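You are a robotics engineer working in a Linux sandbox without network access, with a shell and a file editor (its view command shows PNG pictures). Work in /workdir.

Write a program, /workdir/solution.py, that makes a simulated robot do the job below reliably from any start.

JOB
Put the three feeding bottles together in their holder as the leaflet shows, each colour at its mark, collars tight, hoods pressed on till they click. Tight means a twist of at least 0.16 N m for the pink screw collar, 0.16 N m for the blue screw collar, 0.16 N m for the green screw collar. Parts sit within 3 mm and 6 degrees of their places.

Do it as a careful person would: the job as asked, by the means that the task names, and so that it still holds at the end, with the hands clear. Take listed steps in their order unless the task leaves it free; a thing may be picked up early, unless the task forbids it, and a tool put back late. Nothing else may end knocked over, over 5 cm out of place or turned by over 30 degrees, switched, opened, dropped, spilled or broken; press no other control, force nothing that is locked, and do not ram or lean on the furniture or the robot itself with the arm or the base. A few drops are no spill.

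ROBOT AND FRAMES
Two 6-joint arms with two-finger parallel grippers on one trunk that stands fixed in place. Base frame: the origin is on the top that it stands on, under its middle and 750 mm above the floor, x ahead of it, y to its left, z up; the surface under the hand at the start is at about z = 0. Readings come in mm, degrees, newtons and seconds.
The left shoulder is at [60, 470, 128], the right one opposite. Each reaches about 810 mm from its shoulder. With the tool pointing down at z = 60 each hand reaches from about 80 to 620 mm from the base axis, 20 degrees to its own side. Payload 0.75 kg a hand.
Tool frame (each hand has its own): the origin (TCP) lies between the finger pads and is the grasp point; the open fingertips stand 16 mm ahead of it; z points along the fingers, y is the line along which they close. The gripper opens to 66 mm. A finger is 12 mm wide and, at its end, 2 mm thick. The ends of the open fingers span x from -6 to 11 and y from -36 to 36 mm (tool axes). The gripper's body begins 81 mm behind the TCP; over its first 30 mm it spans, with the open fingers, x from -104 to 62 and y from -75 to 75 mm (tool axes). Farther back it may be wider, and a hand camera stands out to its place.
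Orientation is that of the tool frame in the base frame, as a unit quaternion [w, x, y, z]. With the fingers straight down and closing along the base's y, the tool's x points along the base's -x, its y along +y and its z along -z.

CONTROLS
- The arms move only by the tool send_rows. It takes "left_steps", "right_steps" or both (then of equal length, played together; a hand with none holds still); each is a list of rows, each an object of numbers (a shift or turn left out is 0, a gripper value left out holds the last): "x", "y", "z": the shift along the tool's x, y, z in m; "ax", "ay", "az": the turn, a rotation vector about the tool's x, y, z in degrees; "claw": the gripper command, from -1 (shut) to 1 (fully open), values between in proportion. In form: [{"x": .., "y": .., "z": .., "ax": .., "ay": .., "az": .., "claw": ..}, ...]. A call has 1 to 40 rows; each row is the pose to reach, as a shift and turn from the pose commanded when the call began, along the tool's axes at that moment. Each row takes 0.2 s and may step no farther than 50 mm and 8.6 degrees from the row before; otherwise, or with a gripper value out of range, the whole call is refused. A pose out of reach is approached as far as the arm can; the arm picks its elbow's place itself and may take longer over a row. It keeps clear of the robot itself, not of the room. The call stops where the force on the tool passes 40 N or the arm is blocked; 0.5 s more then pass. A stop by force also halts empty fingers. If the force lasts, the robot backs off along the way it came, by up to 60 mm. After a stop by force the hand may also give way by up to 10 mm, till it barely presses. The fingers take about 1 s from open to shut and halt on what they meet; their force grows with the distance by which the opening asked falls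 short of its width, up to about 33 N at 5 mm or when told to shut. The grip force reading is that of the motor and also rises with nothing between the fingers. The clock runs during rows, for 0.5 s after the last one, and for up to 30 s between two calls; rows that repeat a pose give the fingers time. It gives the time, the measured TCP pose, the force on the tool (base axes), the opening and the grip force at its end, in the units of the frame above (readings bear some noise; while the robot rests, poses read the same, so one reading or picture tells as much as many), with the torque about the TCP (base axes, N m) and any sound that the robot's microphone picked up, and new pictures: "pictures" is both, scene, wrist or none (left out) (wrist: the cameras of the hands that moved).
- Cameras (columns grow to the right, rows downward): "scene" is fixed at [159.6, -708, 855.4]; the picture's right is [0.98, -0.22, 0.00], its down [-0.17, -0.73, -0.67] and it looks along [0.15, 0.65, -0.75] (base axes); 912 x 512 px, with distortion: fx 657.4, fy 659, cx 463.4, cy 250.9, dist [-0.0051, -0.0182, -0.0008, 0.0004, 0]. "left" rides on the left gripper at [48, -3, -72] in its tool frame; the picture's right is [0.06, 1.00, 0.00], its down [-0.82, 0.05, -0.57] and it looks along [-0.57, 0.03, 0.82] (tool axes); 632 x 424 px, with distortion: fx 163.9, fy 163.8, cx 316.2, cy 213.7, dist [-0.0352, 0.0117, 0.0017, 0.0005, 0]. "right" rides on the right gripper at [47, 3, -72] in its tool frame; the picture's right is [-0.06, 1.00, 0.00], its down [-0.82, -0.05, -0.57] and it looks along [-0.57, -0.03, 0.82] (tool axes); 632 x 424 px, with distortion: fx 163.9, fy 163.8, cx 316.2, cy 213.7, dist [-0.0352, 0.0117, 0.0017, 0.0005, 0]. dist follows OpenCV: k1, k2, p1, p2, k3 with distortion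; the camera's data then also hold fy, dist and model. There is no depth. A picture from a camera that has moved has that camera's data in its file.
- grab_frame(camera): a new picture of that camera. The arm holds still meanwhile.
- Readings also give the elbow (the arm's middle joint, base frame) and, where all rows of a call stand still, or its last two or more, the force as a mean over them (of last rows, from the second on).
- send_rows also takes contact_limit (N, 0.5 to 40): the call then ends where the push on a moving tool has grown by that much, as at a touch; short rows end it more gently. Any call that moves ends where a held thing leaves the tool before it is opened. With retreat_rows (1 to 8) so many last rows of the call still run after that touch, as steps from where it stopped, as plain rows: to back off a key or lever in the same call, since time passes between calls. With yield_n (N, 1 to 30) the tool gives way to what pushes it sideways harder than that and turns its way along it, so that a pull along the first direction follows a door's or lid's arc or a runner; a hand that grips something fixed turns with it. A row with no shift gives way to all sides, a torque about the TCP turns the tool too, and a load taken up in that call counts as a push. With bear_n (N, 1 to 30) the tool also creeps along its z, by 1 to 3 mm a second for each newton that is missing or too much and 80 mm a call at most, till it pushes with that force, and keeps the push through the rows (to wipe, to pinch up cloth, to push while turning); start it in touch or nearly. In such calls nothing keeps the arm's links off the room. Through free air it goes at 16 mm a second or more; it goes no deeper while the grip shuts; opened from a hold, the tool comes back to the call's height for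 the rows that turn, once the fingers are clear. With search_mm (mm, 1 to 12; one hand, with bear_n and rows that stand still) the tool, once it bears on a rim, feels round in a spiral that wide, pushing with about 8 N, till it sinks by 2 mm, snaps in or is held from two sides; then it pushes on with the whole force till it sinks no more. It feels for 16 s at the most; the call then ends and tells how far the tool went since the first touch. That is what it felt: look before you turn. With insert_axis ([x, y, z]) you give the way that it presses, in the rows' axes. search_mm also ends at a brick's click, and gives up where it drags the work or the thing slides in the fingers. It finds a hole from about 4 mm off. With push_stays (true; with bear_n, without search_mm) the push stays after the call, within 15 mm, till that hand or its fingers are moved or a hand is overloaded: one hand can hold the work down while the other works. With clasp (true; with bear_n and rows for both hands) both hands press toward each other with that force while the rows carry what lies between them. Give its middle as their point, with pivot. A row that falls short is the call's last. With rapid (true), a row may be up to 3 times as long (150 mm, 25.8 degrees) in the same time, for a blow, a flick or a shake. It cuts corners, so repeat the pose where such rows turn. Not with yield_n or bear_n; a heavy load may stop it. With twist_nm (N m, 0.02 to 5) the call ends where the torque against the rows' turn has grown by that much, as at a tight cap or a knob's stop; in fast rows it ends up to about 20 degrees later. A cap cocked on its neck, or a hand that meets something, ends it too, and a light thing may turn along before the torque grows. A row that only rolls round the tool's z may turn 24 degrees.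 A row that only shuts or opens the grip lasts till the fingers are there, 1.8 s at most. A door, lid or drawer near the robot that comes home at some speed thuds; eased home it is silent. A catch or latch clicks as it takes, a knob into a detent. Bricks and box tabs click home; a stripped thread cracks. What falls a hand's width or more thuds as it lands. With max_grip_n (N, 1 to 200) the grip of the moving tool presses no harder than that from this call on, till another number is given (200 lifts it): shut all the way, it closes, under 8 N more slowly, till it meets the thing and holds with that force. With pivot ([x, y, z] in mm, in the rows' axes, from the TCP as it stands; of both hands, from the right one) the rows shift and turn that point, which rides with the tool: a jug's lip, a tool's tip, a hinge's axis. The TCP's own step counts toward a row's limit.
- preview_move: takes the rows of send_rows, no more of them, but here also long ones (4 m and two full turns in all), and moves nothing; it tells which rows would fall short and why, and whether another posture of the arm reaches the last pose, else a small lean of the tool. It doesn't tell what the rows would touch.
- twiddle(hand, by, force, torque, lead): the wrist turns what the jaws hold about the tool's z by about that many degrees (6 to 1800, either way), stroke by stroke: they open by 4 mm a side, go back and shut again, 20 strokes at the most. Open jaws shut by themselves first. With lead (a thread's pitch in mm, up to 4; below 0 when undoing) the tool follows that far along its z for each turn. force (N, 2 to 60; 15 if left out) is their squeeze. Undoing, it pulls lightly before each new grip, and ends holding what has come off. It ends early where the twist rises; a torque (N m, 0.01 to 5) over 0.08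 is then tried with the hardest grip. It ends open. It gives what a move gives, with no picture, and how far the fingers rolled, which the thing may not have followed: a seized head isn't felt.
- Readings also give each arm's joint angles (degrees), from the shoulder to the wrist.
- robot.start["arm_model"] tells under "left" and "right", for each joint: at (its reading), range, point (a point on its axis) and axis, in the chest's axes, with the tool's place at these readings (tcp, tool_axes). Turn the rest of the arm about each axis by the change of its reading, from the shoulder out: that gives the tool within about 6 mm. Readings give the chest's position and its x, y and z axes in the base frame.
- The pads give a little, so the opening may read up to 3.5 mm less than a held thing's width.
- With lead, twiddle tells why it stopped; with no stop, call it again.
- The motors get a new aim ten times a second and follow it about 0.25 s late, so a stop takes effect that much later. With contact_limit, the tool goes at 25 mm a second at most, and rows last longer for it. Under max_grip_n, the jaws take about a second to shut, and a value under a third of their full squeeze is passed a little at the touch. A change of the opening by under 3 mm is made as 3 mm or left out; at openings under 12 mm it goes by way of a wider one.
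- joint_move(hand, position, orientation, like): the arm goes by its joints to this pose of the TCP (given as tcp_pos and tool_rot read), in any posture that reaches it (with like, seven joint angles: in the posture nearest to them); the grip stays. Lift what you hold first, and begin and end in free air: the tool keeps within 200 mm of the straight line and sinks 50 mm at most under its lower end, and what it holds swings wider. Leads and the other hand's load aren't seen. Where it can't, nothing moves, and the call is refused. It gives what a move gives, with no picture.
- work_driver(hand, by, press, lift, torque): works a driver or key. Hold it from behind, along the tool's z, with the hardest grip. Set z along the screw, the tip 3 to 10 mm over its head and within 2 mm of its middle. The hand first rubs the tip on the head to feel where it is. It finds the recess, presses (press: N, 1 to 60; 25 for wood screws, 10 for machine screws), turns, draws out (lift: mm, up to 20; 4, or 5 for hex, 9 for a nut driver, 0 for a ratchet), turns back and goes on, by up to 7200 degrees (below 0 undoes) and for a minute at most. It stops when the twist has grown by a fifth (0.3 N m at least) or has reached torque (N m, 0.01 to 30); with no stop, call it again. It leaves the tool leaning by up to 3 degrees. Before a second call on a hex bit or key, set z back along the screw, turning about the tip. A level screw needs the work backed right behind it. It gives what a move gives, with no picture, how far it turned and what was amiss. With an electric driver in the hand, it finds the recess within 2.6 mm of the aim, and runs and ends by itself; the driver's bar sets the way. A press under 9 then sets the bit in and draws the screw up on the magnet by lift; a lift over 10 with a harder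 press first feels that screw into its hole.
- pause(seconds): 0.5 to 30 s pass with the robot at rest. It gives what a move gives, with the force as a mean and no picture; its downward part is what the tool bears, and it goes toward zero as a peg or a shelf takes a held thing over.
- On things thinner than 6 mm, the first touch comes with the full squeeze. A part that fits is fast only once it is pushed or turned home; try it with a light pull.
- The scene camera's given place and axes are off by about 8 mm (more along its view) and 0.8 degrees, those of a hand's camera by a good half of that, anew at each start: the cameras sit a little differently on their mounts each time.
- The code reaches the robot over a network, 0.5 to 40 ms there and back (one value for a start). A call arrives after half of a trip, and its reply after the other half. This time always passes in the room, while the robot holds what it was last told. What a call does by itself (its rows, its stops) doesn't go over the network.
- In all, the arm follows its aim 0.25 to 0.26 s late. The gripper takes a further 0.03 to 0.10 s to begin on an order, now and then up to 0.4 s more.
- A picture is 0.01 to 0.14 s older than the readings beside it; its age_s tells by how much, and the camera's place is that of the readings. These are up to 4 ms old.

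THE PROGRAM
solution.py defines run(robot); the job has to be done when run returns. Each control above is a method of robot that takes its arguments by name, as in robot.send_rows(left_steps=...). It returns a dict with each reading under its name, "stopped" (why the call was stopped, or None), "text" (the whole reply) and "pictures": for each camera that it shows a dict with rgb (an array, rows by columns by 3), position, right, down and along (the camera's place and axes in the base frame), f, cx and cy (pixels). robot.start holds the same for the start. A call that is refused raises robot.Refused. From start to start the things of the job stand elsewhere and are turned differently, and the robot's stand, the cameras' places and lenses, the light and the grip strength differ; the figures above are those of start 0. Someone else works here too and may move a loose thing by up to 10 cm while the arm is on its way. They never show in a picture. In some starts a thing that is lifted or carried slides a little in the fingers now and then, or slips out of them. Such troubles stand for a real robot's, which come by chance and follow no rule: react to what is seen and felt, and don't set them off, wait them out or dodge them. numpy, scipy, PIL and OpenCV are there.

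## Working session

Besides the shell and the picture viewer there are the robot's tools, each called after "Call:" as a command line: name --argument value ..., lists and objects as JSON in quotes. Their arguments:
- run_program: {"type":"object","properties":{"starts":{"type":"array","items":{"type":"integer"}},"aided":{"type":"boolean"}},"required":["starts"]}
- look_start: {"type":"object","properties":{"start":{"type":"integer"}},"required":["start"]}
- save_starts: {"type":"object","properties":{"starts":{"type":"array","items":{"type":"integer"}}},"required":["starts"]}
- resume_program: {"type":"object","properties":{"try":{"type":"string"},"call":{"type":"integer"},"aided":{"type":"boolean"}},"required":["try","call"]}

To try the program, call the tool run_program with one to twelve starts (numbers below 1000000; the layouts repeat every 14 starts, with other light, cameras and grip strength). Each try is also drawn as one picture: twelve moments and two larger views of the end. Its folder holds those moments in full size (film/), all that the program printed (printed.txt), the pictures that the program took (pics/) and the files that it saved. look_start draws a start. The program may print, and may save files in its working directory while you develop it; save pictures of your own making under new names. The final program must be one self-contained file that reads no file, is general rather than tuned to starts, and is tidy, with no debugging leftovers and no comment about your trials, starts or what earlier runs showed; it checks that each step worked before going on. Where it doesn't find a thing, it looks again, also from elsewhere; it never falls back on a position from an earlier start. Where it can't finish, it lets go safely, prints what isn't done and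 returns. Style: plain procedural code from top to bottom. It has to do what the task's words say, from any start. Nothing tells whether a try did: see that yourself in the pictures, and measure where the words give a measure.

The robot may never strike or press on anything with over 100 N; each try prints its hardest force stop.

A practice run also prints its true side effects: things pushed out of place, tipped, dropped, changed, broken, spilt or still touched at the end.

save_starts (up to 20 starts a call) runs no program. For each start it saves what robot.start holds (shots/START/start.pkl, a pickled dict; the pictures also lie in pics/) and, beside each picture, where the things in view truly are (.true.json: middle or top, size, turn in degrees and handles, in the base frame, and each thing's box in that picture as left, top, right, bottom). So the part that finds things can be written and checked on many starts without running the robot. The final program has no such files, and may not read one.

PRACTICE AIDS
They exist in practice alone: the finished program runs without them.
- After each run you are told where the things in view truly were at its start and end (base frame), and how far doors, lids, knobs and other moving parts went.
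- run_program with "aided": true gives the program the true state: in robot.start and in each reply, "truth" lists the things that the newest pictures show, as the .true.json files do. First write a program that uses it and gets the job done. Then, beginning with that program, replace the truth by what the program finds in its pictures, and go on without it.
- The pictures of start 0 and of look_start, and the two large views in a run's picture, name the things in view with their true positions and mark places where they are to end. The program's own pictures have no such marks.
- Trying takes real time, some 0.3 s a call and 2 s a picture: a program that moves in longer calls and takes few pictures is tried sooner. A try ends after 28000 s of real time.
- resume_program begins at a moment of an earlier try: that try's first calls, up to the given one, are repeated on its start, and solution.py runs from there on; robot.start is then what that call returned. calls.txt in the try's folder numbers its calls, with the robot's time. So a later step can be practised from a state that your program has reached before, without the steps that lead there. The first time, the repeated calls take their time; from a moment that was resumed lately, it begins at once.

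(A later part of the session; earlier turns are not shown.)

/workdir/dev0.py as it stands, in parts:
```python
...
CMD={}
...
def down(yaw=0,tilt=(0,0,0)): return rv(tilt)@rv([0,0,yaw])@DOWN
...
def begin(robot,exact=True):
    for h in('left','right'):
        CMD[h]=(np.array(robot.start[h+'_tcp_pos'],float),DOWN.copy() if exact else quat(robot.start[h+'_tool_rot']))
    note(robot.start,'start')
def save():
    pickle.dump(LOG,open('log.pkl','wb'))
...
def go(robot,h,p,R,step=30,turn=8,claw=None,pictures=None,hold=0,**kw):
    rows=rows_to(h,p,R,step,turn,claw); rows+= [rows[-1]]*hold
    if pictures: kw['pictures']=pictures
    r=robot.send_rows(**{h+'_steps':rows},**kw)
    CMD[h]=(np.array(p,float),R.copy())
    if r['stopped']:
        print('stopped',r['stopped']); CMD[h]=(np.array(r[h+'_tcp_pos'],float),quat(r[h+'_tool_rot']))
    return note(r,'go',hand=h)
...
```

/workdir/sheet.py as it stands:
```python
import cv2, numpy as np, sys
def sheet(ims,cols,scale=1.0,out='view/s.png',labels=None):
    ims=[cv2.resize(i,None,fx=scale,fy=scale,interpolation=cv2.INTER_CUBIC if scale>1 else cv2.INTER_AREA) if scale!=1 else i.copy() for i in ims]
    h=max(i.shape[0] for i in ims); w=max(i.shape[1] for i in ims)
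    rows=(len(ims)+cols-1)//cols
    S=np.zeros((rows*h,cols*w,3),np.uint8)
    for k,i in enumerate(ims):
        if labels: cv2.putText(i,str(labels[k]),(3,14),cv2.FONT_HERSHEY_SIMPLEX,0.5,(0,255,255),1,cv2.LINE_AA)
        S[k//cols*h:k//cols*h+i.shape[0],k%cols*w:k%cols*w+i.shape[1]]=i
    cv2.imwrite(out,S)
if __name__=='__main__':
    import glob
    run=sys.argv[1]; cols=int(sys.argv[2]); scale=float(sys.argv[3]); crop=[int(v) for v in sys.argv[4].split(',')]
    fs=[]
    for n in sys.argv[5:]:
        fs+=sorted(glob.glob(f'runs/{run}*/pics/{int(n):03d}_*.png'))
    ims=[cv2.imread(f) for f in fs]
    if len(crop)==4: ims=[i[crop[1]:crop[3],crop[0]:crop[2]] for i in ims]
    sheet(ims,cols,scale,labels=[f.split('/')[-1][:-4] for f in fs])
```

View /workdir/view/s.png

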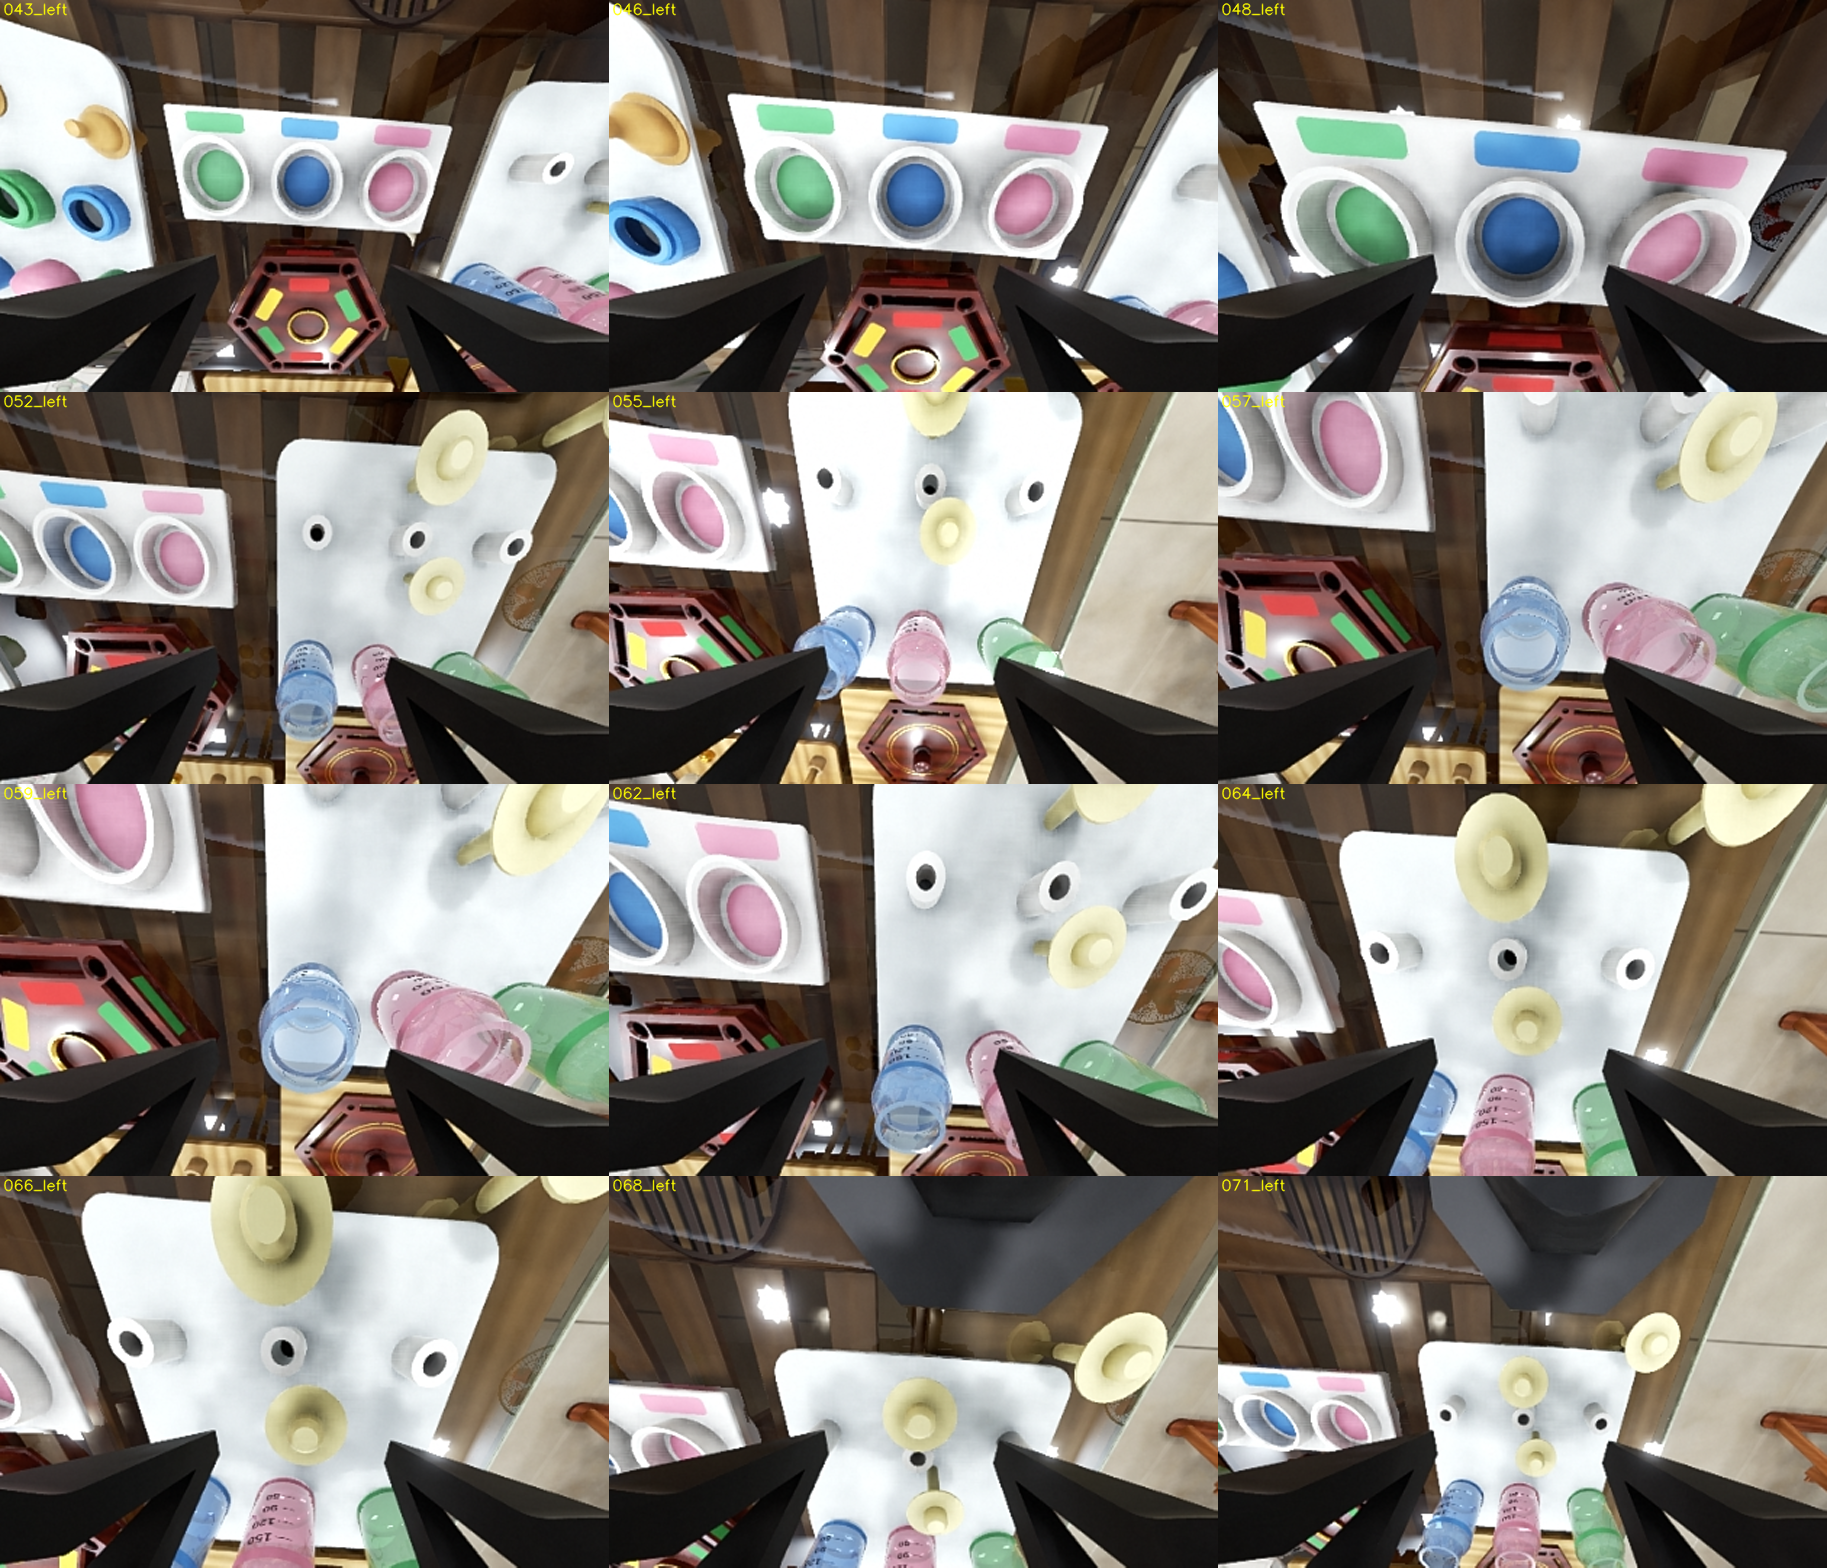

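```bash
cd /workdir && cat > data.py <<'EOF'
import pickle, glob, json, cv2, numpy as np, re
def load(run):
    d=glob.glob(f'/workdir/runs/{run}*')[0]
    log=pickle.load(open(d+'/log.pkl','rb'))
    files={c:sorted(glob.glob(d+f'/pics/*_{c}.png'),key=lambda f:int(f.split('/')[-1].split('_')[0])) for c in('left','right','scene')}
    idx={c:0 for c in files}; out=[]; state=None
    for e in log:
        if 'left_tcp_pos' in e: state=e
        for c,p in e['pics'].items():
            f=files[c][idx[c]]; idx[c]+=1
            p=dict(p); p['file']=f; p['name']=c; p['state']=state; p['truth']=e.get('truth'); p['no']=int(f.split('/')[-1].split('_')[0])
            p['rgb']=cv2.imread(f)[:,:,::-1].copy()
            out.append(p)
    return log,out
EOF
cat > rect.py <<'EOF'
from data import *
from sheet import sheet
log,pics=load('004')
def proj(p,X):
    R=np.array([p['right'],p['down'],p['along']]); c=(X-p['position'])@R.T
    x=c[...,0]/c[...,2];y=c[...,1]/c[...,2];k1,k2,p1,p2,k3=p['dist'];r=x*x+y*y;s=1+k1*r+k2*r*r+k3*r**3
    return p['f']*(x*s+2*p1*x*y+p2*(r+2*x*x))+p['cx'],p['fy']*(y*s+p1*(r+2*y*y)+2*p2*x*y)+p['cy']
ims=[]
for p in pics:
    if p['no'] in(46,48,148):
        gx,gy=np.meshgrid(np.arange(-150,150,.25),np.arange(-70,70,.25))
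        X=np.stack([268-gy,167-gx,0*gx+8],-1)
        u,v=proj(p,X)
        im=cv2.remap(p['rgb'][:,:,::-1].copy(),u.astype('f4'),v.astype('f4'),cv2.INTER_CUBIC)
        for k in range(0,1200,40): cv2.line(im,(k,0),(k,12 if k%200 else 560),(0,0,255),1)
        for k in range(0,560,40): cv2.line(im,(0,k),(12 if k!=280 else 1200,k),(0,0,255),1)
        ims.append(im)
sheet(ims,1,0.8)
EOF
python3 rect.py
```

```text
(no output)
```

View /workdir/view/s.png

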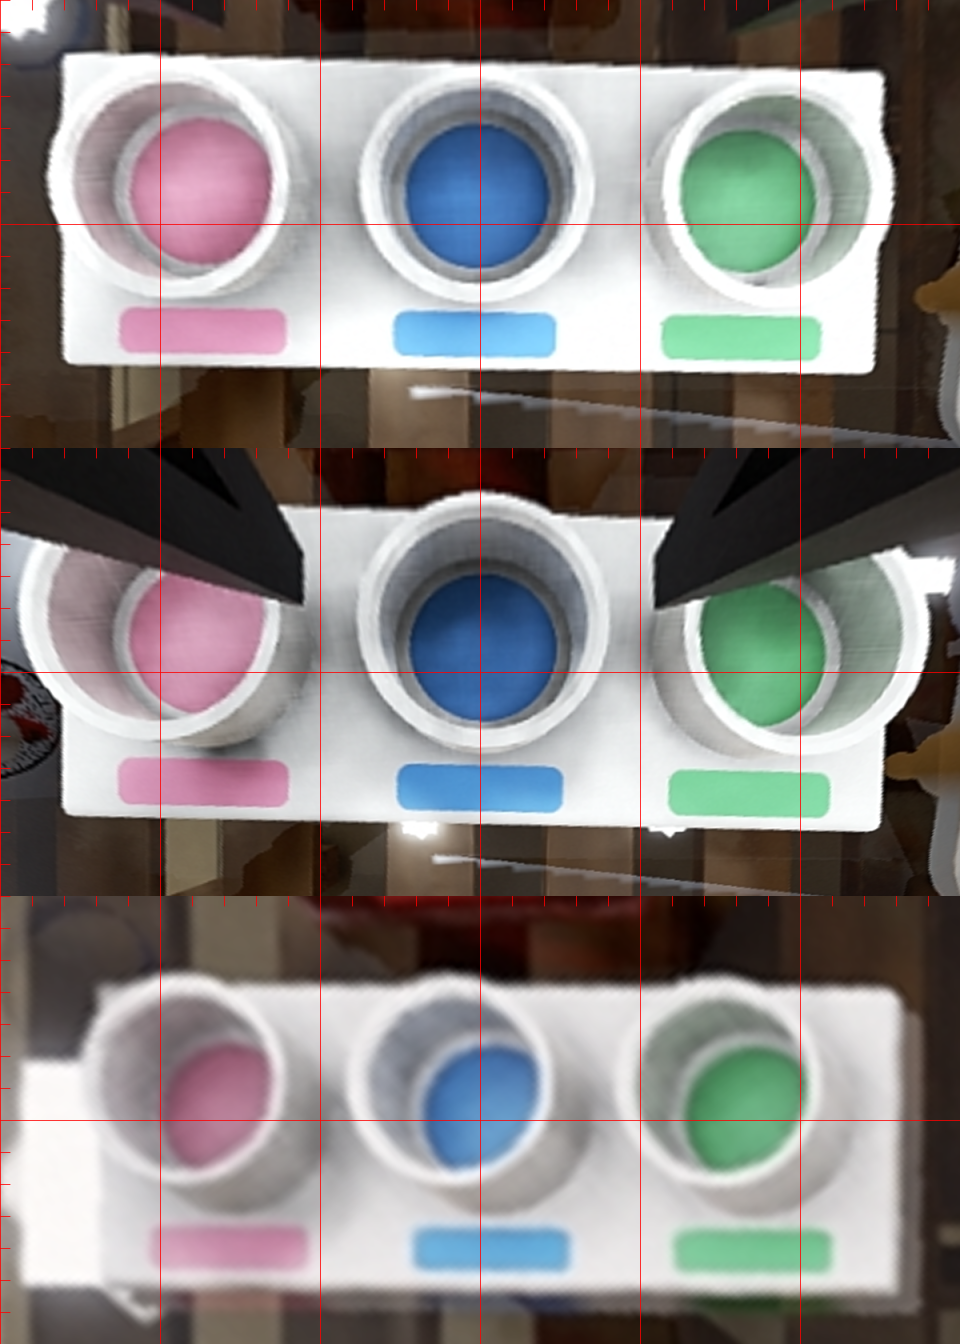

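```bash
cd /workdir && cat > vis0.py <<'EOF'
import numpy as np, cv2
from scipy.spatial.transform import Rotation as Rot
from scipy.ndimage import map_coordinates
def rv(v): return Rot.from_rotvec(np.asarray(v,float)).as_matrix()
def lens(p,c):
    z=np.maximum(c[...,2],1e-3); x=c[...,0]/z;y=c[...,1]/z;k1,k2,p1,p2,k3=p['dist'];r=np.minimum(x*x+y*y,12);s=1+k1*r+k2*r*r+k3*r**3
    return np.stack([p['f']*(x*s+2*p1*x*y+p2*(r+2*x*x))+p['cx'],p['fy']*(y*s+p1*(r+2*y*y)+2*p2*x*y)+p['cy']],-1)
def campose(p):
    R=np.array([p['right'],p['down'],p['along']]).T
    u,_,v=np.linalg.svd(R); return np.array(p['position'],float),u@v
def proj(p,pose,X): return lens(p,(X-pose[0])@pose[1])
def rays(p,uv):
    K=np.array([[p['f'],0,p['cx']],[0,p['fy'],p['cy']],[0,0,1]])
    n=cv2.undistortPointsIter(np.asarray(uv,float).reshape(-1,1,2),K,np.array(p['dist']),None,None,(3,30,1e-6)).reshape(-1,2)
    return np.c_[n,np.ones(len(n))]
def step(x,a,b): return np.clip((x-a)/(b-a),0,1)
HUE={'pink':(332,16),'blue':(209,14),'green':(137,22),'amber':(38,9),'cream':(56,12)}
def prep(p):
    if 'img' in p: return
    img=cv2.GaussianBlur(p['rgb'].astype('f4')/255,(0,0),0.6)
    hi=img.max(2);lo=img.min(2)
    m=(lo>0.55)&(hi<0.97)&(hi-lo<0.13*hi)
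    if m.sum()>300:
        w=np.median(img[m]/img[m].mean(1,keepdims=True),0); img=img/w.astype('f4')
    p['img']=img
    hsv=cv2.cvtColor(img,cv2.COLOR_RGB2HSV);h,s,v=hsv[...,0],hsv[...,1],hsv[...,2]
    cl={}
    for k,(c,w) in HUE.items():
        d=np.abs((h-c+180)%360-180)
        cl[k]=step(d,1.8*w,w)*step(s,0.1,0.2)*step(v,0.15,0.3)
    cl['white']=step(s,0.25,0.12)*step(v,0.35,0.6)
    cl['dark']=step(v,0.4,0.2)
    cl['any']=np.ones_like(v)
    p['cl']=cl
def sample(im,uv):
    return cv2.remap(im,uv[...,0].astype('f4'),uv[...,1].astype('f4'),cv2.INTER_LINEAR,borderMode=cv2.BORDER_REPLICATE)
def search(p,uv,n,ins,outs,reach):
    """candidate edges along normals n (pointing outward). returns offsets (N,3), scores (N,3)"""
    t=np.arange(-reach-3,reach+3.01,0.5)
    pts=uv[:,None]+t[None,:,None]*n[:,None]
    P=sample(p['img'],pts)
    g=np.zeros(P.shape[:2]); g[:,2:-2]=np.linalg.norm(P[:,4:]-P[:,:-4],axis=2)
    A=np.zeros_like(g);B=np.zeros_like(g)
    for c in set(ins):
        m=ins==c; A[m]=sample(p['cl'][c],pts[m])
    for c in set(outs):
        m=outs==c
        B[m]=sample(p['cl'][c],pts[m]) if c!='not' else 0
    a=np.roll(A,4,1); b=np.where((outs=='not')[:,None],1-0.85*np.roll(A,-4,1),np.roll(B,-4,1))
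    peak=(g>=np.roll(g,1,1))&(g>np.roll(g,-1,1))
    S=peak*np.minimum(g/0.15,1)*a*b; S[:,:6]=0;S[:,-6:]=0
    k=np.argsort(-S,1)[:,:3]; i=np.arange(len(uv))[:,None]
    k=np.clip(k,1,len(t)-2)
    den=g[i,k-1]-2*g[i,k]+g[i,k+1]
    off=t[k]+0.5*np.clip(0.5*(g[i,k-1]-g[i,k+1])/np.minimum(den,-1e-6),-.5,.5)
    return off,S[i,k]
def draw(p,uv,uv2=None,s=3,box=None):
    im=cv2.resize(p['rgb'][:,:,::-1],None,fx=s,fy=s,interpolation=cv2.INTER_CUBIC)
    for U,c in((uv,(0,0,255)),(uv2,(0,255,0))):
        if U is None: continue
        for u in U:
            if np.all(np.abs(u)<5000): cv2.circle(im,(int(((u[0]+.5)*s-.5)*16),int(((u[1]+.5)*s-.5)*16)),16,c,-1,cv2.LINE_AA,4)
    if box is not None: im=im[int(box[1]*s):int(box[3]*s),int(box[0]*s):int(box[2]*s)]
    return im
EOF
cat > calib1.py <<'EOF'
from data import *
from vis0 import *
from sheet import sheet
import sys
np.set_printoptions(precision=2,suppress=True,linewidth=200)
log,pics=load('004')
names='pitch pv rd zd ri ro zt bl bw bv zb zp'.split()
S0=np.array([82.5,8,22,8.5,27.5,32,33,25,7,-33,8.3,8.])
def holder(S):
    pitch,pv,rd,zd,ri,ro,zt,bl,bw,bv,zb,zp=S
    X=[];N=[];I=[];O=[];K=[]
    def add(x,n,i,o,k): X.append(x);N.append(np.broadcast_to(n,x.shape));I.extend([i]*len(x));O.extend([o]*len(x));K.extend([k]*len(x))
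    a=np.linspace(0,2*np.pi,40,endpoint=False);d=np.c_[np.cos(a),np.sin(a),0*a]
    for j,c in enumerate(('pink','blue','green')):
        o=np.array([(j-1)*pitch,pv,0])
        add(o+rd*d+[0,0,zd],d,c,'not',j)
        add(o+ri*d+[0,0,zt],-d,'white','any',3)
        add(o+ro*d+[0,0,zt],d,'white','any',4)
        t=np.linspace(-.75,.75,10)
        for s in(-1,1):
            add(np.c_[o[0]+t*bl,bv+s*bw+0*t,zb+0*t],np.array([0,s,0.]),c,'not',5)
            t2=np.linspace(-.3,.3,3)
            add(np.c_[o[0]+s*bl+0*t2,bv+t2*bw,zb+0*t2],np.array([s,0,0.]),c,'not',5)
    for s in(-1,1):
        t=np.linspace(-118,118,40);add(np.c_[t,s*47+0*t,zp+0*t],np.array([0,s,0.]),'white','not',6)
        t=np.linspace(-40,40,14);add(np.c_[s*125+0*t,t,zp+0*t],np.array([s,0,0.]),'white','not',6)
    return np.vstack(X),np.vstack(N),np.array(I),np.array(O),np.array(K)
def visible(S,X,N,K,c):
    pitch,pv,rd,zd,ri,ro,zt,bl,bw,bv,zb,zp=S
    ok=np.ones(len(X),bool)
    for f in np.linspace(0.1,1,6):
        z=X[:,2]+(zt-X[:,2])*f
        Y=X+(c-X)*((z-X[:,2])/(c[2]-X[:,2]))[:,None]
        for j in range(3):
            r=np.hypot(Y[:,0]-(j-1)*pitch,Y[:,1]-pv)
            ok&=np.where(K==j,r<ri-2,(K<5)|(r>ro+2))
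    ok&=(K!=6)|(((c-X)*N).sum(1)<0)
    return ok
Hp=np.array([268,167,0.]);HR=rv([0,0,np.radians(-91)])
def blobs(p):
    out={}
    pose=campose(p)
    X,N,I,O,K=holder(S0)
    return out
def measure(p,pose,S,reach):
    X,N,I,O,K=holder(S)
    ok=visible(S,X,N,K,(pose[0]-Hp)@HR)
    W=Hp+X@HR.T; T=np.cross([0,0,1.],N)@HR.T
    uv=proj(p,pose,W); t=proj(p,pose,W+.1*T)-uv; n=np.c_[t[:,1],-t[:,0]]; n/=np.linalg.norm(n,axis=1)[:,None]
    n*=np.sign(((proj(p,pose,W+.1*N@HR.T)-uv)*n).sum(1))[:,None]
    h,w=p['rgb'].shape[:2]
    ok&=(uv[:,0]>3)&(uv[:,0]<w-4)&(uv[:,1]>3)&(uv[:,1]<h-4)&(((W-pose[0])@pose[1])[:,2]>10)
    if reach>3: ok&=(K!=3)&(K!=4)
    if p['name']!='scene': ok&=sample(p['fing'],uv[None])[0]<0.01
    idx=np.where(ok)[0]
    if len(idx)<20: return None
    off,sc=search(p,uv[idx],n[idx],I[idx],O[idx],reach)
    return idx,uv[idx],n[idx],off,sc
def moved(pose,d): return pose[0]+d[:3],rv(d[3:])@pose[1]
def lin(p,pose,S,m,sig,shape=False):
    idx,uv,n,off,sc=m
    def f(pose,S): return ((proj(p,pose,Hp+holder(S)[0][idx]@HR.T)-uv)*n).sum(1) if shape else ((proj(p,pose,W)-uv)*n).sum(1)
    W=Hp+holder(S)[0][idx]@HR.T
    f0=f(pose,S); r=off-f0[:,None]
    w=sc*np.exp(-.5*(r/sig)**2); w=w/(w.sum(1,keepdims=True)+0.1)
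    ws=w.sum(1); rr=(w*r).sum(1)/np.maximum(ws,1e-9)
    J=[(f(moved(pose,np.eye(6)[k]*e),S)-f0)/e for k,e in enumerate([.01]*3+[1e-4]*3)]
    if shape: J+=[(f(pose,S+np.eye(len(S))[k]*.01)-f0)/.01 for k in range(len(S))]
    return np.array(J).T,rr,ws
use=[p for p in pics if p['name']=='left' and (p['no'] in(0,43,46,48,50,52,73) or p['no']>74)]
dark=np.median([p['rgb'].max(2) for p in use],0)<70
dark[:170]=False
fing=cv2.dilate(dark.astype('f4'),np.ones((7,7)))
S=S0.copy()
for p in use:
    prep(p);p['fing']=fing;pose=campose(p)
    for reach,sigs in((14,(8,6,4,3)),(8,(4,3,2)),(4,(2,1.5,1)),(3,(1,.7))):
        m=measure(p,pose,S,reach)
        if m is None: break
        for sig in sigs:
            J,r,w=lin(p,pose,S,m,sig)
            d=np.linalg.solve(J.T@(J*w[:,None])/sig**2+np.diag([1/25]*3+[1/.03**2]*3),J.T@(w*r)/sig**2); pose=moved(pose,d)
    p['pose']=pose; p['q']=0 if m is None else w.mean(); p['nn']=0 if m is None else w.sum()
good=[p for p in use if p['q']>.6 and p['nn']>120]
print(len(good),len(use))
for it in range(6):
    A=np.eye(len(S))*1.;b=np.zeros(len(S));keep=[]
    for p in good:
        J,r,w=lin(p,p['pose'],S,measure(p,p['pose'],S,3),.7,True)
        H=J.T@(J*w[:,None]);g=J.T@(w*r)
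        Hi=np.linalg.inv(H[:6,:6]);A+=H[6:,6:]-H[6:,:6]@Hi@H[:6,6:];b+=g[6:]-H[6:,:6]@Hi@g[:6];keep.append((Hi,H,g))
        p['rms']=np.sqrt((w*r*r).sum()/w.sum());p['cov']=Hi*p['rms']**2
    A[6,6]+=1e6
    d=np.linalg.solve(A,b);S+=d
    for p,(Hi,H,g) in zip(good,keep): p['pose']=moved(p['pose'],Hi@(g[:6]-H[:6,6:]@d))
    print(dict(zip(names,S.round(2).tolist())),np.mean([p['rms'] for p in good]))
for p in good[:16]:
    c=campose(p);print(p['no'],c[0],p['pose'][0]-c[0],Rot.from_matrix(p['pose'][1]@c[1].T).as_rotvec(degrees=True),np.sqrt(np.diag(p['cov']))*[1,1,1,57,57,57],round(p['rms'],2))
pickle.dump([{k:p[k] for k in('no','pose','cov','state','position','right','down','along')} for p in good],open('poses004.pkl','wb'))
ims=[]
for p in good[2:30:7]:
    m=measure(p,p['pose'],S,3);ims.append(draw(p,m[1],s=2,box=(100,0,532,250)))
sheet(ims,2)
EOF
python3 calib1.py
```

```text
43 47
{'pitch': 81.89, 'pv': 6.2, 'rd': 22.03, 'zd': 9.9, 'ri': 26.67, 'ro': 31.78, 'zt': 33.0, 'bl': 24.74, 'bw': 6.84, 'bv': -35.48, 'zb': 10.84, 'zp': 8.54} 0.7123722372787068
{'pitch': 81.87, 'pv': 5.96, 'rd': 22.0, 'zd': 10.88, 'ri': 26.35, 'ro': 31.8, 'zt': 33.0, 'bl': 24.78, 'bw': 6.8, 'bv': -35.92, 'zb': 11.65, 'zp': 9.33} 0.4218232324811181
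{'pitch': 81.93, 'pv': 5.97, 'rd': 21.97, 'zd': 11.42, 'ri': 26.31, 'ro': 31.83, 'zt': 33.0, 'bl': 24.79, 'bw': 6.81, 'bv': -35.99, 'zb': 11.94, 'zp': 9.83} 0.3301796935488151
{'pitch': 81.98, 'pv': 5.98, 'rd': 21.97, 'zd': 11.63, 'ri': 26.32, 'ro': 31.84, 'zt': 33.0, 'bl': 24.81, 'bw': 6.82, 'bv': -36.0, 'zb': 12.04, 'zp': 10.02} 0.31607358809415564
{'pitch': 82.0, 'pv': 5.98, 'rd': 21.97, 'zd': 11.73, 'ri': 26.32, 'ro': 31.85, 'zt': 33.0, 'bl': 24.81, 'bw': 6.82, 'bv': -36.01, 'zb': 12.07, 'zp': 10.12} 0.3119364373903913
{'pitch': 82.01, 'pv': 5.98, 'rd': 21.96, 'zd': 11.78, 'ri': 26.33, 'ro': 31.86, 'zt': 33.0, 'bl': 24.82, 'bw': 6.82, 'bv': -36.01, 'zb': 12.09, 'zp': 10.17} 0.3098518274542215
0 [283.4 120.5 286. ] [ 3.71  4.34 -0.8 ] [-1.46  1.59 -0.79] [0.35 0.25 0.1  0.05 0.07 0.02] 0.27
43 [253.5 161.1 269. ] [ 2.14  3.7  -1.07] [-1.41  1.3  -0.54] [0.39 0.25 0.08 0.05 0.09 0.02] 0.27
48 [229.9 164.7 147.6] [ 3.3   3.46 -1.21] [-1.19  1.29  0.22] [0.21 0.12 0.07 0.04 0.09 0.02] 0.49
50 [228.3 165.8 224.9] [ 2.6   3.66 -1.18] [-1.35  1.4  -0.25] [0.32 0.19 0.09 0.05 0.09 0.02] 0.29
73 [213.4 350.1 255. ] [ 2.53  2.29 -1.64] [-1.85  0.81 -0.39] [0.5  0.2  0.49 0.07 0.12 0.03] 0.39
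75 [253.3 290.3 237.2] [ 1.9   3.9  -0.17] [-1.7   0.91 -0.19] [0.42 0.32 0.24 0.09 0.11 0.04] 0.33
78 [226.5 185.8 224.1] [ 2.25  3.59 -1.33] [-1.29  1.31 -0.23] [0.35 0.21 0.1  0.05 0.1  0.02] 0.34
80 [229.3 206.8 226. ] [ 1.41 -0.95 -2.06] [-0.82  1.08 -0.17] [0.33 0.19 0.1  0.05 0.09 0.02] 0.31
83 [219.3 141.4 309.4] [-1.76  6.71 -0.93] [-1.52  1.02 -0.78] [0.66 0.43 0.18 0.08 0.13 0.03] 0.3
85 [262.3 361.6 271.1] [-1.25 -3.19 -4.28] [-1.59  0.88 -0.4 ] [0.81 0.32 0.58 0.1  0.18 0.04] 0.38
90 [277.4 130.4 292.6] [ 3.65  0.59 -1.85] [-1.19  1.62 -0.78] [0.45 0.28 0.12 0.06 0.09 0.02] 0.28
92 [340.3 269.4 295.4] [ 0.88 -2.07 -4.01] [-1.2   1.32 -0.57] [0.55 0.4  0.31 0.08 0.12 0.04] 0.29
95 [299.9 323.1 293.2] [ 3.53 -1.   -1.39] [-1.38  0.94 -0.59] [0.39 0.25 0.26 0.06 0.08 0.02] 0.24
97 [322.5 323.9 254.3] [ 0.45 -2.62 -2.77] [-1.43  0.77 -0.3 ] [0.48 0.29 0.46 0.08 0.12 0.04] 0.32
99 [204.  208.6 300.7] [ 0.7  -0.49 -2.63] [-0.64  1.26 -0.57] [0.54 0.35 0.17 0.07 0.11 0.03] 0.25
102 [311.7 297.  304.5] [ 5.09  1.49 -1.82] [-1.84  1.11 -0.66] [0.41 0.29 0.28 0.06 0.08 0.02] 0.26
```

View /workdir/view/s.png

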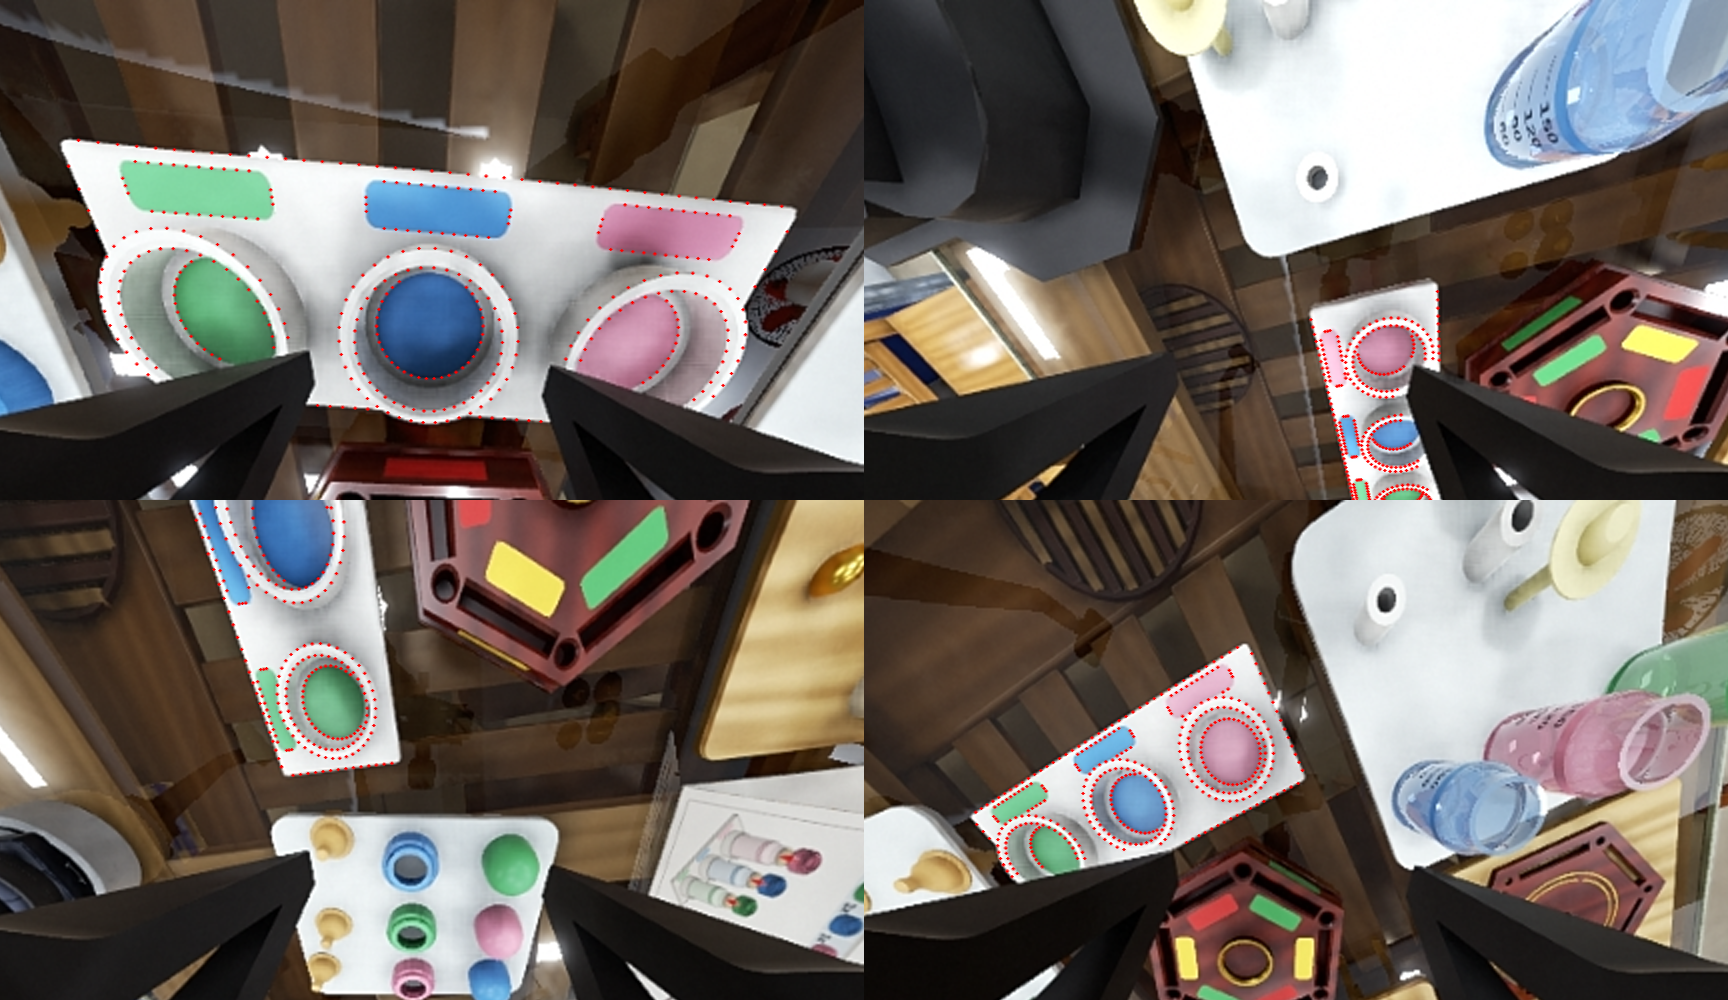

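```bash
cd /workdir && cat > kin.py <<'EOF'
import numpy as np
from scipy.spatial.transform import Rotation as Rot
def rv(v): return Rot.from_rotvec(np.asarray(v,float)).as_matrix()
LINK=[(0,0,0),(0,0,0),(59.55,0,300),(0,0,200),(0,0,100),(0,0,104.7),(0,0,95.1)]
def chain(h,q):
    s=-1 if h=='left' else 1
    p=np.array([60,-470.*s,128]);R=np.eye(3);P=[];A=[]
    for k,a in enumerate(((0,0,s),(0,1,0),(0,1,0),(0,0,s),(0,1,0),(0,0,s))):
        p=p+R@LINK[k];P.append(p);A.append(R@a);R=R@rv(np.array(a)*np.radians(q[k]))
    return p+R@LINK[6],R,np.array(P),np.array(A)
def joints(st,h): return np.delete(np.array(st[h+'_joint angles'],float),2)
def quat(q): return Rot.from_quat([q[1],q[2],q[3],q[0]]).as_matrix()
def ik(h,p,R,q):
    q=np.array(q,float)
    for i in range(30):
        t,T,P,A=chain(h,q)
        J=np.vstack([np.cross(A,t-P).T,200*A.T]);e=np.r_[p-t,200*Rot.from_matrix(R@T.T).as_rotvec()]
        q+=np.degrees(np.linalg.solve(J.T@J+np.eye(6)*1,J.T@e))
        if np.abs(e).max()<1e-3: break
    return q
EOF
cat > calib2.py <<'EOF'
import pickle
from kin import *
from vis0 import campose
np.set_printoptions(precision=2,suppress=True,linewidth=200)
D=pickle.load(open('poses004.pkl','rb'));log=pickle.load(open('runs/004_start6/log.pkl','rb'))
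h='left'
# tracking
moves=[e for e in log if e['kind']=='start' or e.get('hand')==h]
prev=None;rows=[]
for e in moves:
    q=joints(e,h);t,T,P,A=chain(h,q);qc=ik(h,*e['cmd'][h],q)
    e['dq']=q-prev if prev is not None else 0*q; prev=q;e['qc']=qc
    rows.append(np.r_[e['dq'],q-qc])
    if len(rows)<24: print(np.round(t-e[h+'_tcp_pos'],1),q,e['dq'],q-qc)
rows=np.array(rows)
for j in range(6):
    m=np.abs(rows[:,j])>2; X=np.c_[np.ones(m.sum()),np.sign(rows[m,j])];c=np.linalg.lstsq(X,rows[m,6+j],rcond=None)[0];print('track',j,c,np.std(rows[m,6+j]-X@c))
byn={e['n']:e for e in moves}
def design(d,opts):
    e=byn[d['state']['n']];q=joints(e,h);t,T,P,A=chain(h,q);c,C=campose(d)
    Jq=np.vstack([np.cross(A,c-P).T,A.T])*np.pi/180
    cols=[Jq];names=['off%d'%k for k in range(6)];pr=[2]*6
    cols.append(np.vstack([np.hstack([T,np.zeros((3,3))]),np.hstack([np.zeros((3,3)),T*np.pi/180])]));names+=['cx','cy','cz','cax','cay','caz'];pr+=[4]*3+[.5]*3
    if 'base' in opts:
        cols.append(np.vstack([np.hstack([np.eye(3),np.cross([0,0,1],c-[268,167,0])[:,None]*np.pi/180]),np.c_[np.zeros((3,3)),[0,0,np.pi/180]]]));names+=['hx','hy','hz','hyaw'];pr+=[.3]*4
    if 'grav' in opts:
        com=[((P[1]+P[2])/2,0.8,1),((P[2]+P[3])/2,.4,2),(P[4],.55,3),(t-T[:,2]*110,.9,5)]
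        tau=np.array([sum(m*9.81*np.cross(x-P[j],[0,0,-1])@A[j]/1000 for x,m,l in com if l>=j) for j in range(6)])
        for j in(1,2,3,4): cols.append(Jq[:,j:j+1]*tau[j]);names.append('g%d'%j);pr.append(1)
    if 'back' in opts:
        for j in range(6): cols.append(Jq[:,j:j+1]*np.clip(e['dq'][j]/1.,-1,1));names.append('b%d'%j);pr.append(1)
    if 'scale' in opts:
        for j in range(6): cols.append(Jq[:,j:j+1]*(q[j]-[50,10,80,0,90,90][j])/50);names.append('s%d'%j);pr.append(1)
    if 'len' in opts:
        for j,v in enumerate((P[2]-P[1],P[4]-P[2])): cols.append(np.r_[v/np.linalg.norm(v),0,0,0][:,None]);names.append('l%d'%j);pr.append(3)
    y=np.r_[d['pose'][0]-c,Rot.from_matrix(d['pose'][1]@C.T).as_rotvec()]
    return np.hstack(cols),y,names,np.array(pr,float)
for opts in(['base'],['base','grav'],['base','back'],['base','grav','back'],['base','grav','back','scale'],['base','grav','back','scale','len']):
    S=[design(d,opts) for d in D];pr=S[0][3]
    A=np.diag(1/pr**2);b=0
    for (J,y,_,_),d in zip(S,D):
        W=np.linalg.inv(d['cov']*2+np.diag([.3]*3+[.001]*3)**2);A=A+J.T@W@J;b=b+J.T@W@y
    x=np.linalg.solve(A,b);res=np.array([y-J@x for J,y,_,_ in S])*[1,1,1,57.3,57.3,57.3]
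    print(opts,res.std(0),np.median(np.abs(res),0)*1.48);print('  ',' '.join('%s %.2f(%.2f)'%z for z in zip(S[0][2],x,np.sqrt(np.diag(np.linalg.inv(A))))))
EOF
python3 calib2.py
```

```text
[ 0.   0.4 -0.1] [52.  16.5 70.6  0.  93.9 51.7] [0. 0. 0. 0. 0. 0.] [-0.04  0.69 -0.99 -0.    1.31 -0.34]
[-0.5 -0.1 -0. ] [51.9  6.7 87.6  0.  87.4 51.5] [-0.1 -9.8 17.   0.  -6.5 -0.2] [ 0.28  1.34 -1.12  0.    1.48 -0.12]
[-0.3 -0.1  0.1] [52.6  6.6 99.4  0.  74.3 52.2] [  0.7  -0.1  11.8   0.  -13.1   0.7] [-0.2  -0.07 -1.24  0.    1.61 -0.6 ]
[0.3 0.6 0.1] [ 54.3   9.2 108.3   0.   62.8  54. ] [  1.7   2.6   8.9   0.  -11.5   1.8] [-0.34 -0.34 -0.88 -0.    1.52 -0.64]
[ 0.3 -0.1 -0.1] [54.4  4.7 98.8  0.  78.6 54.1] [ 0.1 -4.5 -9.5  0.  15.8  0.1] [-0.24  1.07  0.14 -0.    0.89 -0.54]
[0.2 0.  0. ] [ 22.7 -17.1 114.9  -0.1  82.9  22.4] [-31.7 -21.8  16.1  -0.1   4.3 -31.7] [ 0.08  1.09 -1.3  -0.1   0.91 -0.22]
[-0.3  0.3 -0.1] [  5.6 -15.9 112.2  -0.1  84.5   5.3] [-17.1   1.2  -2.7   0.    1.6 -17.1] [ 0.31  0.4  -0.39 -0.1   0.79  0.01]
[ 0.1 -0.2 -0.1] [ 17.9  -4.6 108.2   0.   77.5  17.4] [12.3 11.3 -4.   0.1 -7.  12.1] [ 0.02  0.15 -0.45 -0.    1.41 -0.48]
[-0.   0.1  0.2] [ 17.9  -3.7 110.4   0.   73.6  17.5] [ 0.   0.9  2.2  0.  -3.9  0.1] [ 0.02  0.01 -1.06 -0.    1.34 -0.38]
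[-0.2  0.1 -0.3] [ 20.6 -12.  118.1   0.   74.9  20.3] [ 2.7 -8.3  7.7  0.   1.3  2.8] [-0.44  1.   -1.14 -0.    1.14 -0.74]
[-0.2 -0.1  0.2] [  2.6 -22.7 131.   -0.1  72.7   2.2] [-18.  -10.7  12.9  -0.1  -2.2 -18.1] [-0.28  0.71 -1.31 -0.1   1.6  -0.68]
[0.2 0.2 0.2] [  2.3 -21.2 134.8  -0.1  66.5   2. ] [-0.3  1.5  3.8  0.  -6.2 -0.2] [-0.58 -0.14 -1.43 -0.1   1.66 -0.88]
[-0.2 -0.2 -0. ] [  9.1 -36.2 141.9   0.   74.7   8.6] [  6.8 -15.    7.1   0.1   8.2   6.6] [-0.54  0.78 -1.28 -0.    0.89 -1.04]
[-0.4 -0.2 -0.3] [  6.9 -37.8 127.9   0.   90.8   6.5] [ -2.2  -1.6 -14.    0.   16.1  -2.1] [-0.23  0.41 -0.45 -0.    0.95 -0.63]
[0.1 0.1 0.1] [ 30.4 -22.9 121.5   0.   82.5  29.9] [23.5 14.9 -6.4  0.  -8.3 23.4] [-0.56  0.21 -0.72 -0.    1.61 -1.06]
[-0.2  0.3 -0.2] [ 32.2 -15.5 118.7   1.8  75.   67.9] [ 1.8  7.4 -2.8  1.8 -7.5 38. ] [-0.39 -0.1  -0.31 -0.02  1.34 -0.74]
[-0.2  0.  -0.1] [ 53.6   0.  104.2  -2.7  75.3  56.8] [ 21.4  15.5 -14.5  -4.5   0.3 -11.1] [-0.02 -0.12 -0.32 -0.    0.95 -0.23]
[ 0.  -0.  -0.2] [ 57.2   0.  103.6  -1.2  72.4   0.4] [  3.6   0.   -0.6   1.5  -2.9 -56.4] [-0.06  0.57 -0.04 -0.31  1.49  0.36]
[-0.2  0.5  0.2] [57.2  2.3 85.1 -1.5 96.6 86.4] [  0.    2.3 -18.5  -0.3  24.2  86. ] [-0.   -0.02 -0.23  0.    0.91 -0.61]
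[0.1 0.2 0.2] [ 38.5 -19.  115.3   1.2  89.3 -70.2] [ -18.7  -21.3   30.2    2.7   -7.3 -156.6] [ 0.28  0.86 -1.23 -0.06  1.29  0.16]
[-0.1 -0.   0. ] [54.5 33.3 47.2  5.6 95.8  8.8] [ 16.   52.3 -68.1   4.4   6.5  79. ] [ 0.04  0.85 -1.42 -0.09  1.58 -0.05]
[ 0.   0.2 -0.2] [55.3 20.2 64.5  3.1 99.2  6.7] [  0.8 -13.1  17.3  -2.5   3.4  -2.1] [ 0.04  1.46 -0.65 -0.04  0.49  0.06]
[ 0.2  0.  -0.4] [ 44.8   1.7  90.   -7.   89.2 -59.7] [-10.5 -18.5  25.5 -10.1 -10.  -66.4] [ 0.1   1.39 -1.31 -0.1   1.32 -0.5 ]
track 0 [-0.12 -0.11] 0.2036327584560701
track 1 [ 0.54 -0.47] 0.29827285954695437
track 2 [-0.74 -0.38] 0.31883965115616153
track 3 [-0.02 -0.12] 0.16803504389090612
track 4 [ 1.17 -0.17] 0.26231621245217895
track 5 [-0.45 -0.27] 0.27064424702062667
['base'] [0.97 0.48 0.55 0.12 0.21 0.04] [0.85 0.42 0.38 0.12 0.17 0.05]
   off0 -0.65(0.05) off1 -0.22(0.04) off2 0.18(0.07) off3 1.80(0.02) off4 -0.20(0.06) off5 -0.89(0.48) cx -3.92(0.11) cy 1.65(0.41) cz 2.47(0.37) cax 0.09(0.02) cay 0.21(0.02) caz 0.06(0.48) hx -0.78(0.27) hy 1.23(0.23) hz 0.09(0.28) hyaw -0.32(0.06)
['base', 'grav'] [1.01 0.49 0.52 0.12 0.21 0.04] [0.88 0.48 0.37 0.12 0.2  0.05]
   off0 -0.63(0.05) off1 -0.65(0.10) off2 0.86(0.32) off3 1.77(0.02) off4 -0.17(0.07) off5 -0.86(0.48) cx -4.10(0.12) cy 1.65(0.41) cz 2.83(0.47) cax 0.10(0.02) cay 0.25(0.02) caz 0.07(0.48) hx -0.41(0.28) hy 0.69(0.25) hz -0.03(0.29) hyaw -0.34(0.06) g1 0.04(0.01) g2 -0.12(0.07) g3 -0.05(0.19) g4 0.21(0.21)
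['base', 'back'] [0.97 0.47 0.56 0.12 0.21 0.04] [0.84 0.41 0.42 0.11 0.17 0.03]
   off0 -0.65(0.05) off1 -0.23(0.04) off2 0.17(0.07) off3 1.80(0.02) off4 -0.18(0.07) off5 -0.89(0.48) cx -3.95(0.11) cy 1.64(0.42) cz 2.60(0.41) cax 0.10(0.02) cay 0.22(0.02) caz 0.06(0.48) hx -0.76(0.27) hy 1.21(0.23) hz 0.09(0.28) hyaw -0.32(0.06) b0 0.00(0.01) b1 0.01(0.01) b2 -0.00(0.01) b3 -0.00(0.01) b4 -0.01(0.01) b5 -0.02(0.01)
['base', 'grav', 'back'] [1.01 0.49 0.52 0.12 0.21 0.04] [0.91 0.47 0.36 0.12 0.2  0.05]
   off0 -0.64(0.05) off1 -0.68(0.10) off2 0.87(0.33) off3 1.77(0.02) off4 -0.15(0.08) off5 -0.86(0.48) cx -4.12(0.12) cy 1.63(0.42) cz 2.99(0.49) cax 0.10(0.02) cay 0.25(0.02) caz 0.06(0.48) hx -0.38(0.28) hy 0.65(0.25) hz -0.04(0.29) hyaw -0.34(0.06) g1 0.04(0.01) g2 -0.13(0.07) g3 -0.11(0.22) g4 0.18(0.21) b0 0.01(0.01) b1 -0.00(0.01) b2 -0.01(0.01) b3 -0.01(0.01) b4 -0.01(0.01) b5 -0.02(0.01)
['base', 'grav', 'back', 'scale'] [1.   0.48 0.52 0.12 0.21 0.04] [0.95 0.46 0.4  0.12 0.2  0.04]
   off0 -0.64(0.05) off1 -0.83(0.61) off2 0.94(0.46) off3 1.77(0.02) off4 -0.12(0.09) off5 -0.91(0.48) cx -4.11(0.12) cy 1.62(0.42) cz 3.16(0.57) cax 0.10(0.03) cay 0.25(0.03) caz 0.06(0.48) hx -0.31(0.28) hy 0.54(0.26) hz -0.04(0.29) hyaw -0.33(0.06) g1 0.06(0.09) g2 -0.14(0.10) g3 0.01(0.83) g4 0.21(0.26) b0 -0.01(0.01) b1 -0.00(0.01) b2 -0.01(0.01) b3 -0.01(0.01) b4 -0.01(0.01) b5 -0.01(0.01) s0 0.10(0.05) s1 -0.08(0.48) s2 0.01(0.05) s3 0.09(0.57) s4 -0.00(0.12) s5 -0.02(0.02)
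['base', 'grav', 'back', 'scale', 'len'] [1.01 0.47 0.53 0.12 0.21 0.04] [0.99 0.4  0.35 0.11 0.2  0.04]
   off0 -0.65(0.05) off1 -1.00(0.62) off2 0.16(0.56) off3 1.78(0.02) off4 -0.03(0.10) off5 -0.91(0.48) cx -4.13(0.12) cy 1.56(0.42) cz 1.67(0.78) cax 0.09(0.03) cay 0.26(0.03) caz 0.06(0.48) hx -0.20(0.29) hy 0.38(0.27) hz 0.05(0.29) hyaw -0.33(0.07) g1 0.12(0.09) g2 -0.06(0.12) g3 -0.06(0.83) g4 0.08(0.28) b0 -0.01(0.01) b1 -0.00(0.01) b2 -0.01(0.01) b3 -0.01(0.01) b4 -0.01(0.01) b5 -0.02(0.01) s0 0.12(0.06) s1 -0.20(0.48) s2 0.31(0.12) s3 0.20(0.57) s4 0.18(0.14) s5 -0.01(0.02) l0 -1.91(0.68) l1 -0.96(0.53)
```

```bash
cd /workdir && cat > solution.py <<'EOF'
import sys; sys.path.insert(0,'/workdir')
from dev0 import *
import kin
np.set_printoptions(precision=2,suppress=True,linewidth=200)
def run(robot):
    begin(robot); h='left'
    out=[]
    for p0 in((260,250,170),(270,20,170)):
        r=go(robot,h,p0,down(0),hold=2)
        q0=kin.ik(h,*CMD[h],kin.joints(r,h))
        seq=list(np.arange(1,11)*.25)+list(2.5-np.arange(1,13)*.25)+[1.5,1.5,1.5,-1.5,-1.5,-1.5,1.5,-1.5,1.5,-1.5]
        for s in seq:
            qc=q0+s*np.array([1,-1,1,1,1,1])
            t,T,_,_=kin.chain(h,qc)
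            r=go(robot,h,t,T,step=45)
            q=kin.ik(h,np.array(r[h+'_tcp_pos']),quat(r[h+'_tool_rot']),kin.joints(r,h))
            out.append((s,q-qc,r[h+'_force'],r['time']))
    save()
    with open('fr.txt','w') as f:
        for o in out: print('%.2f'%o[0],*o[1:],file=f)
EOF
```

```text
(no output)
```

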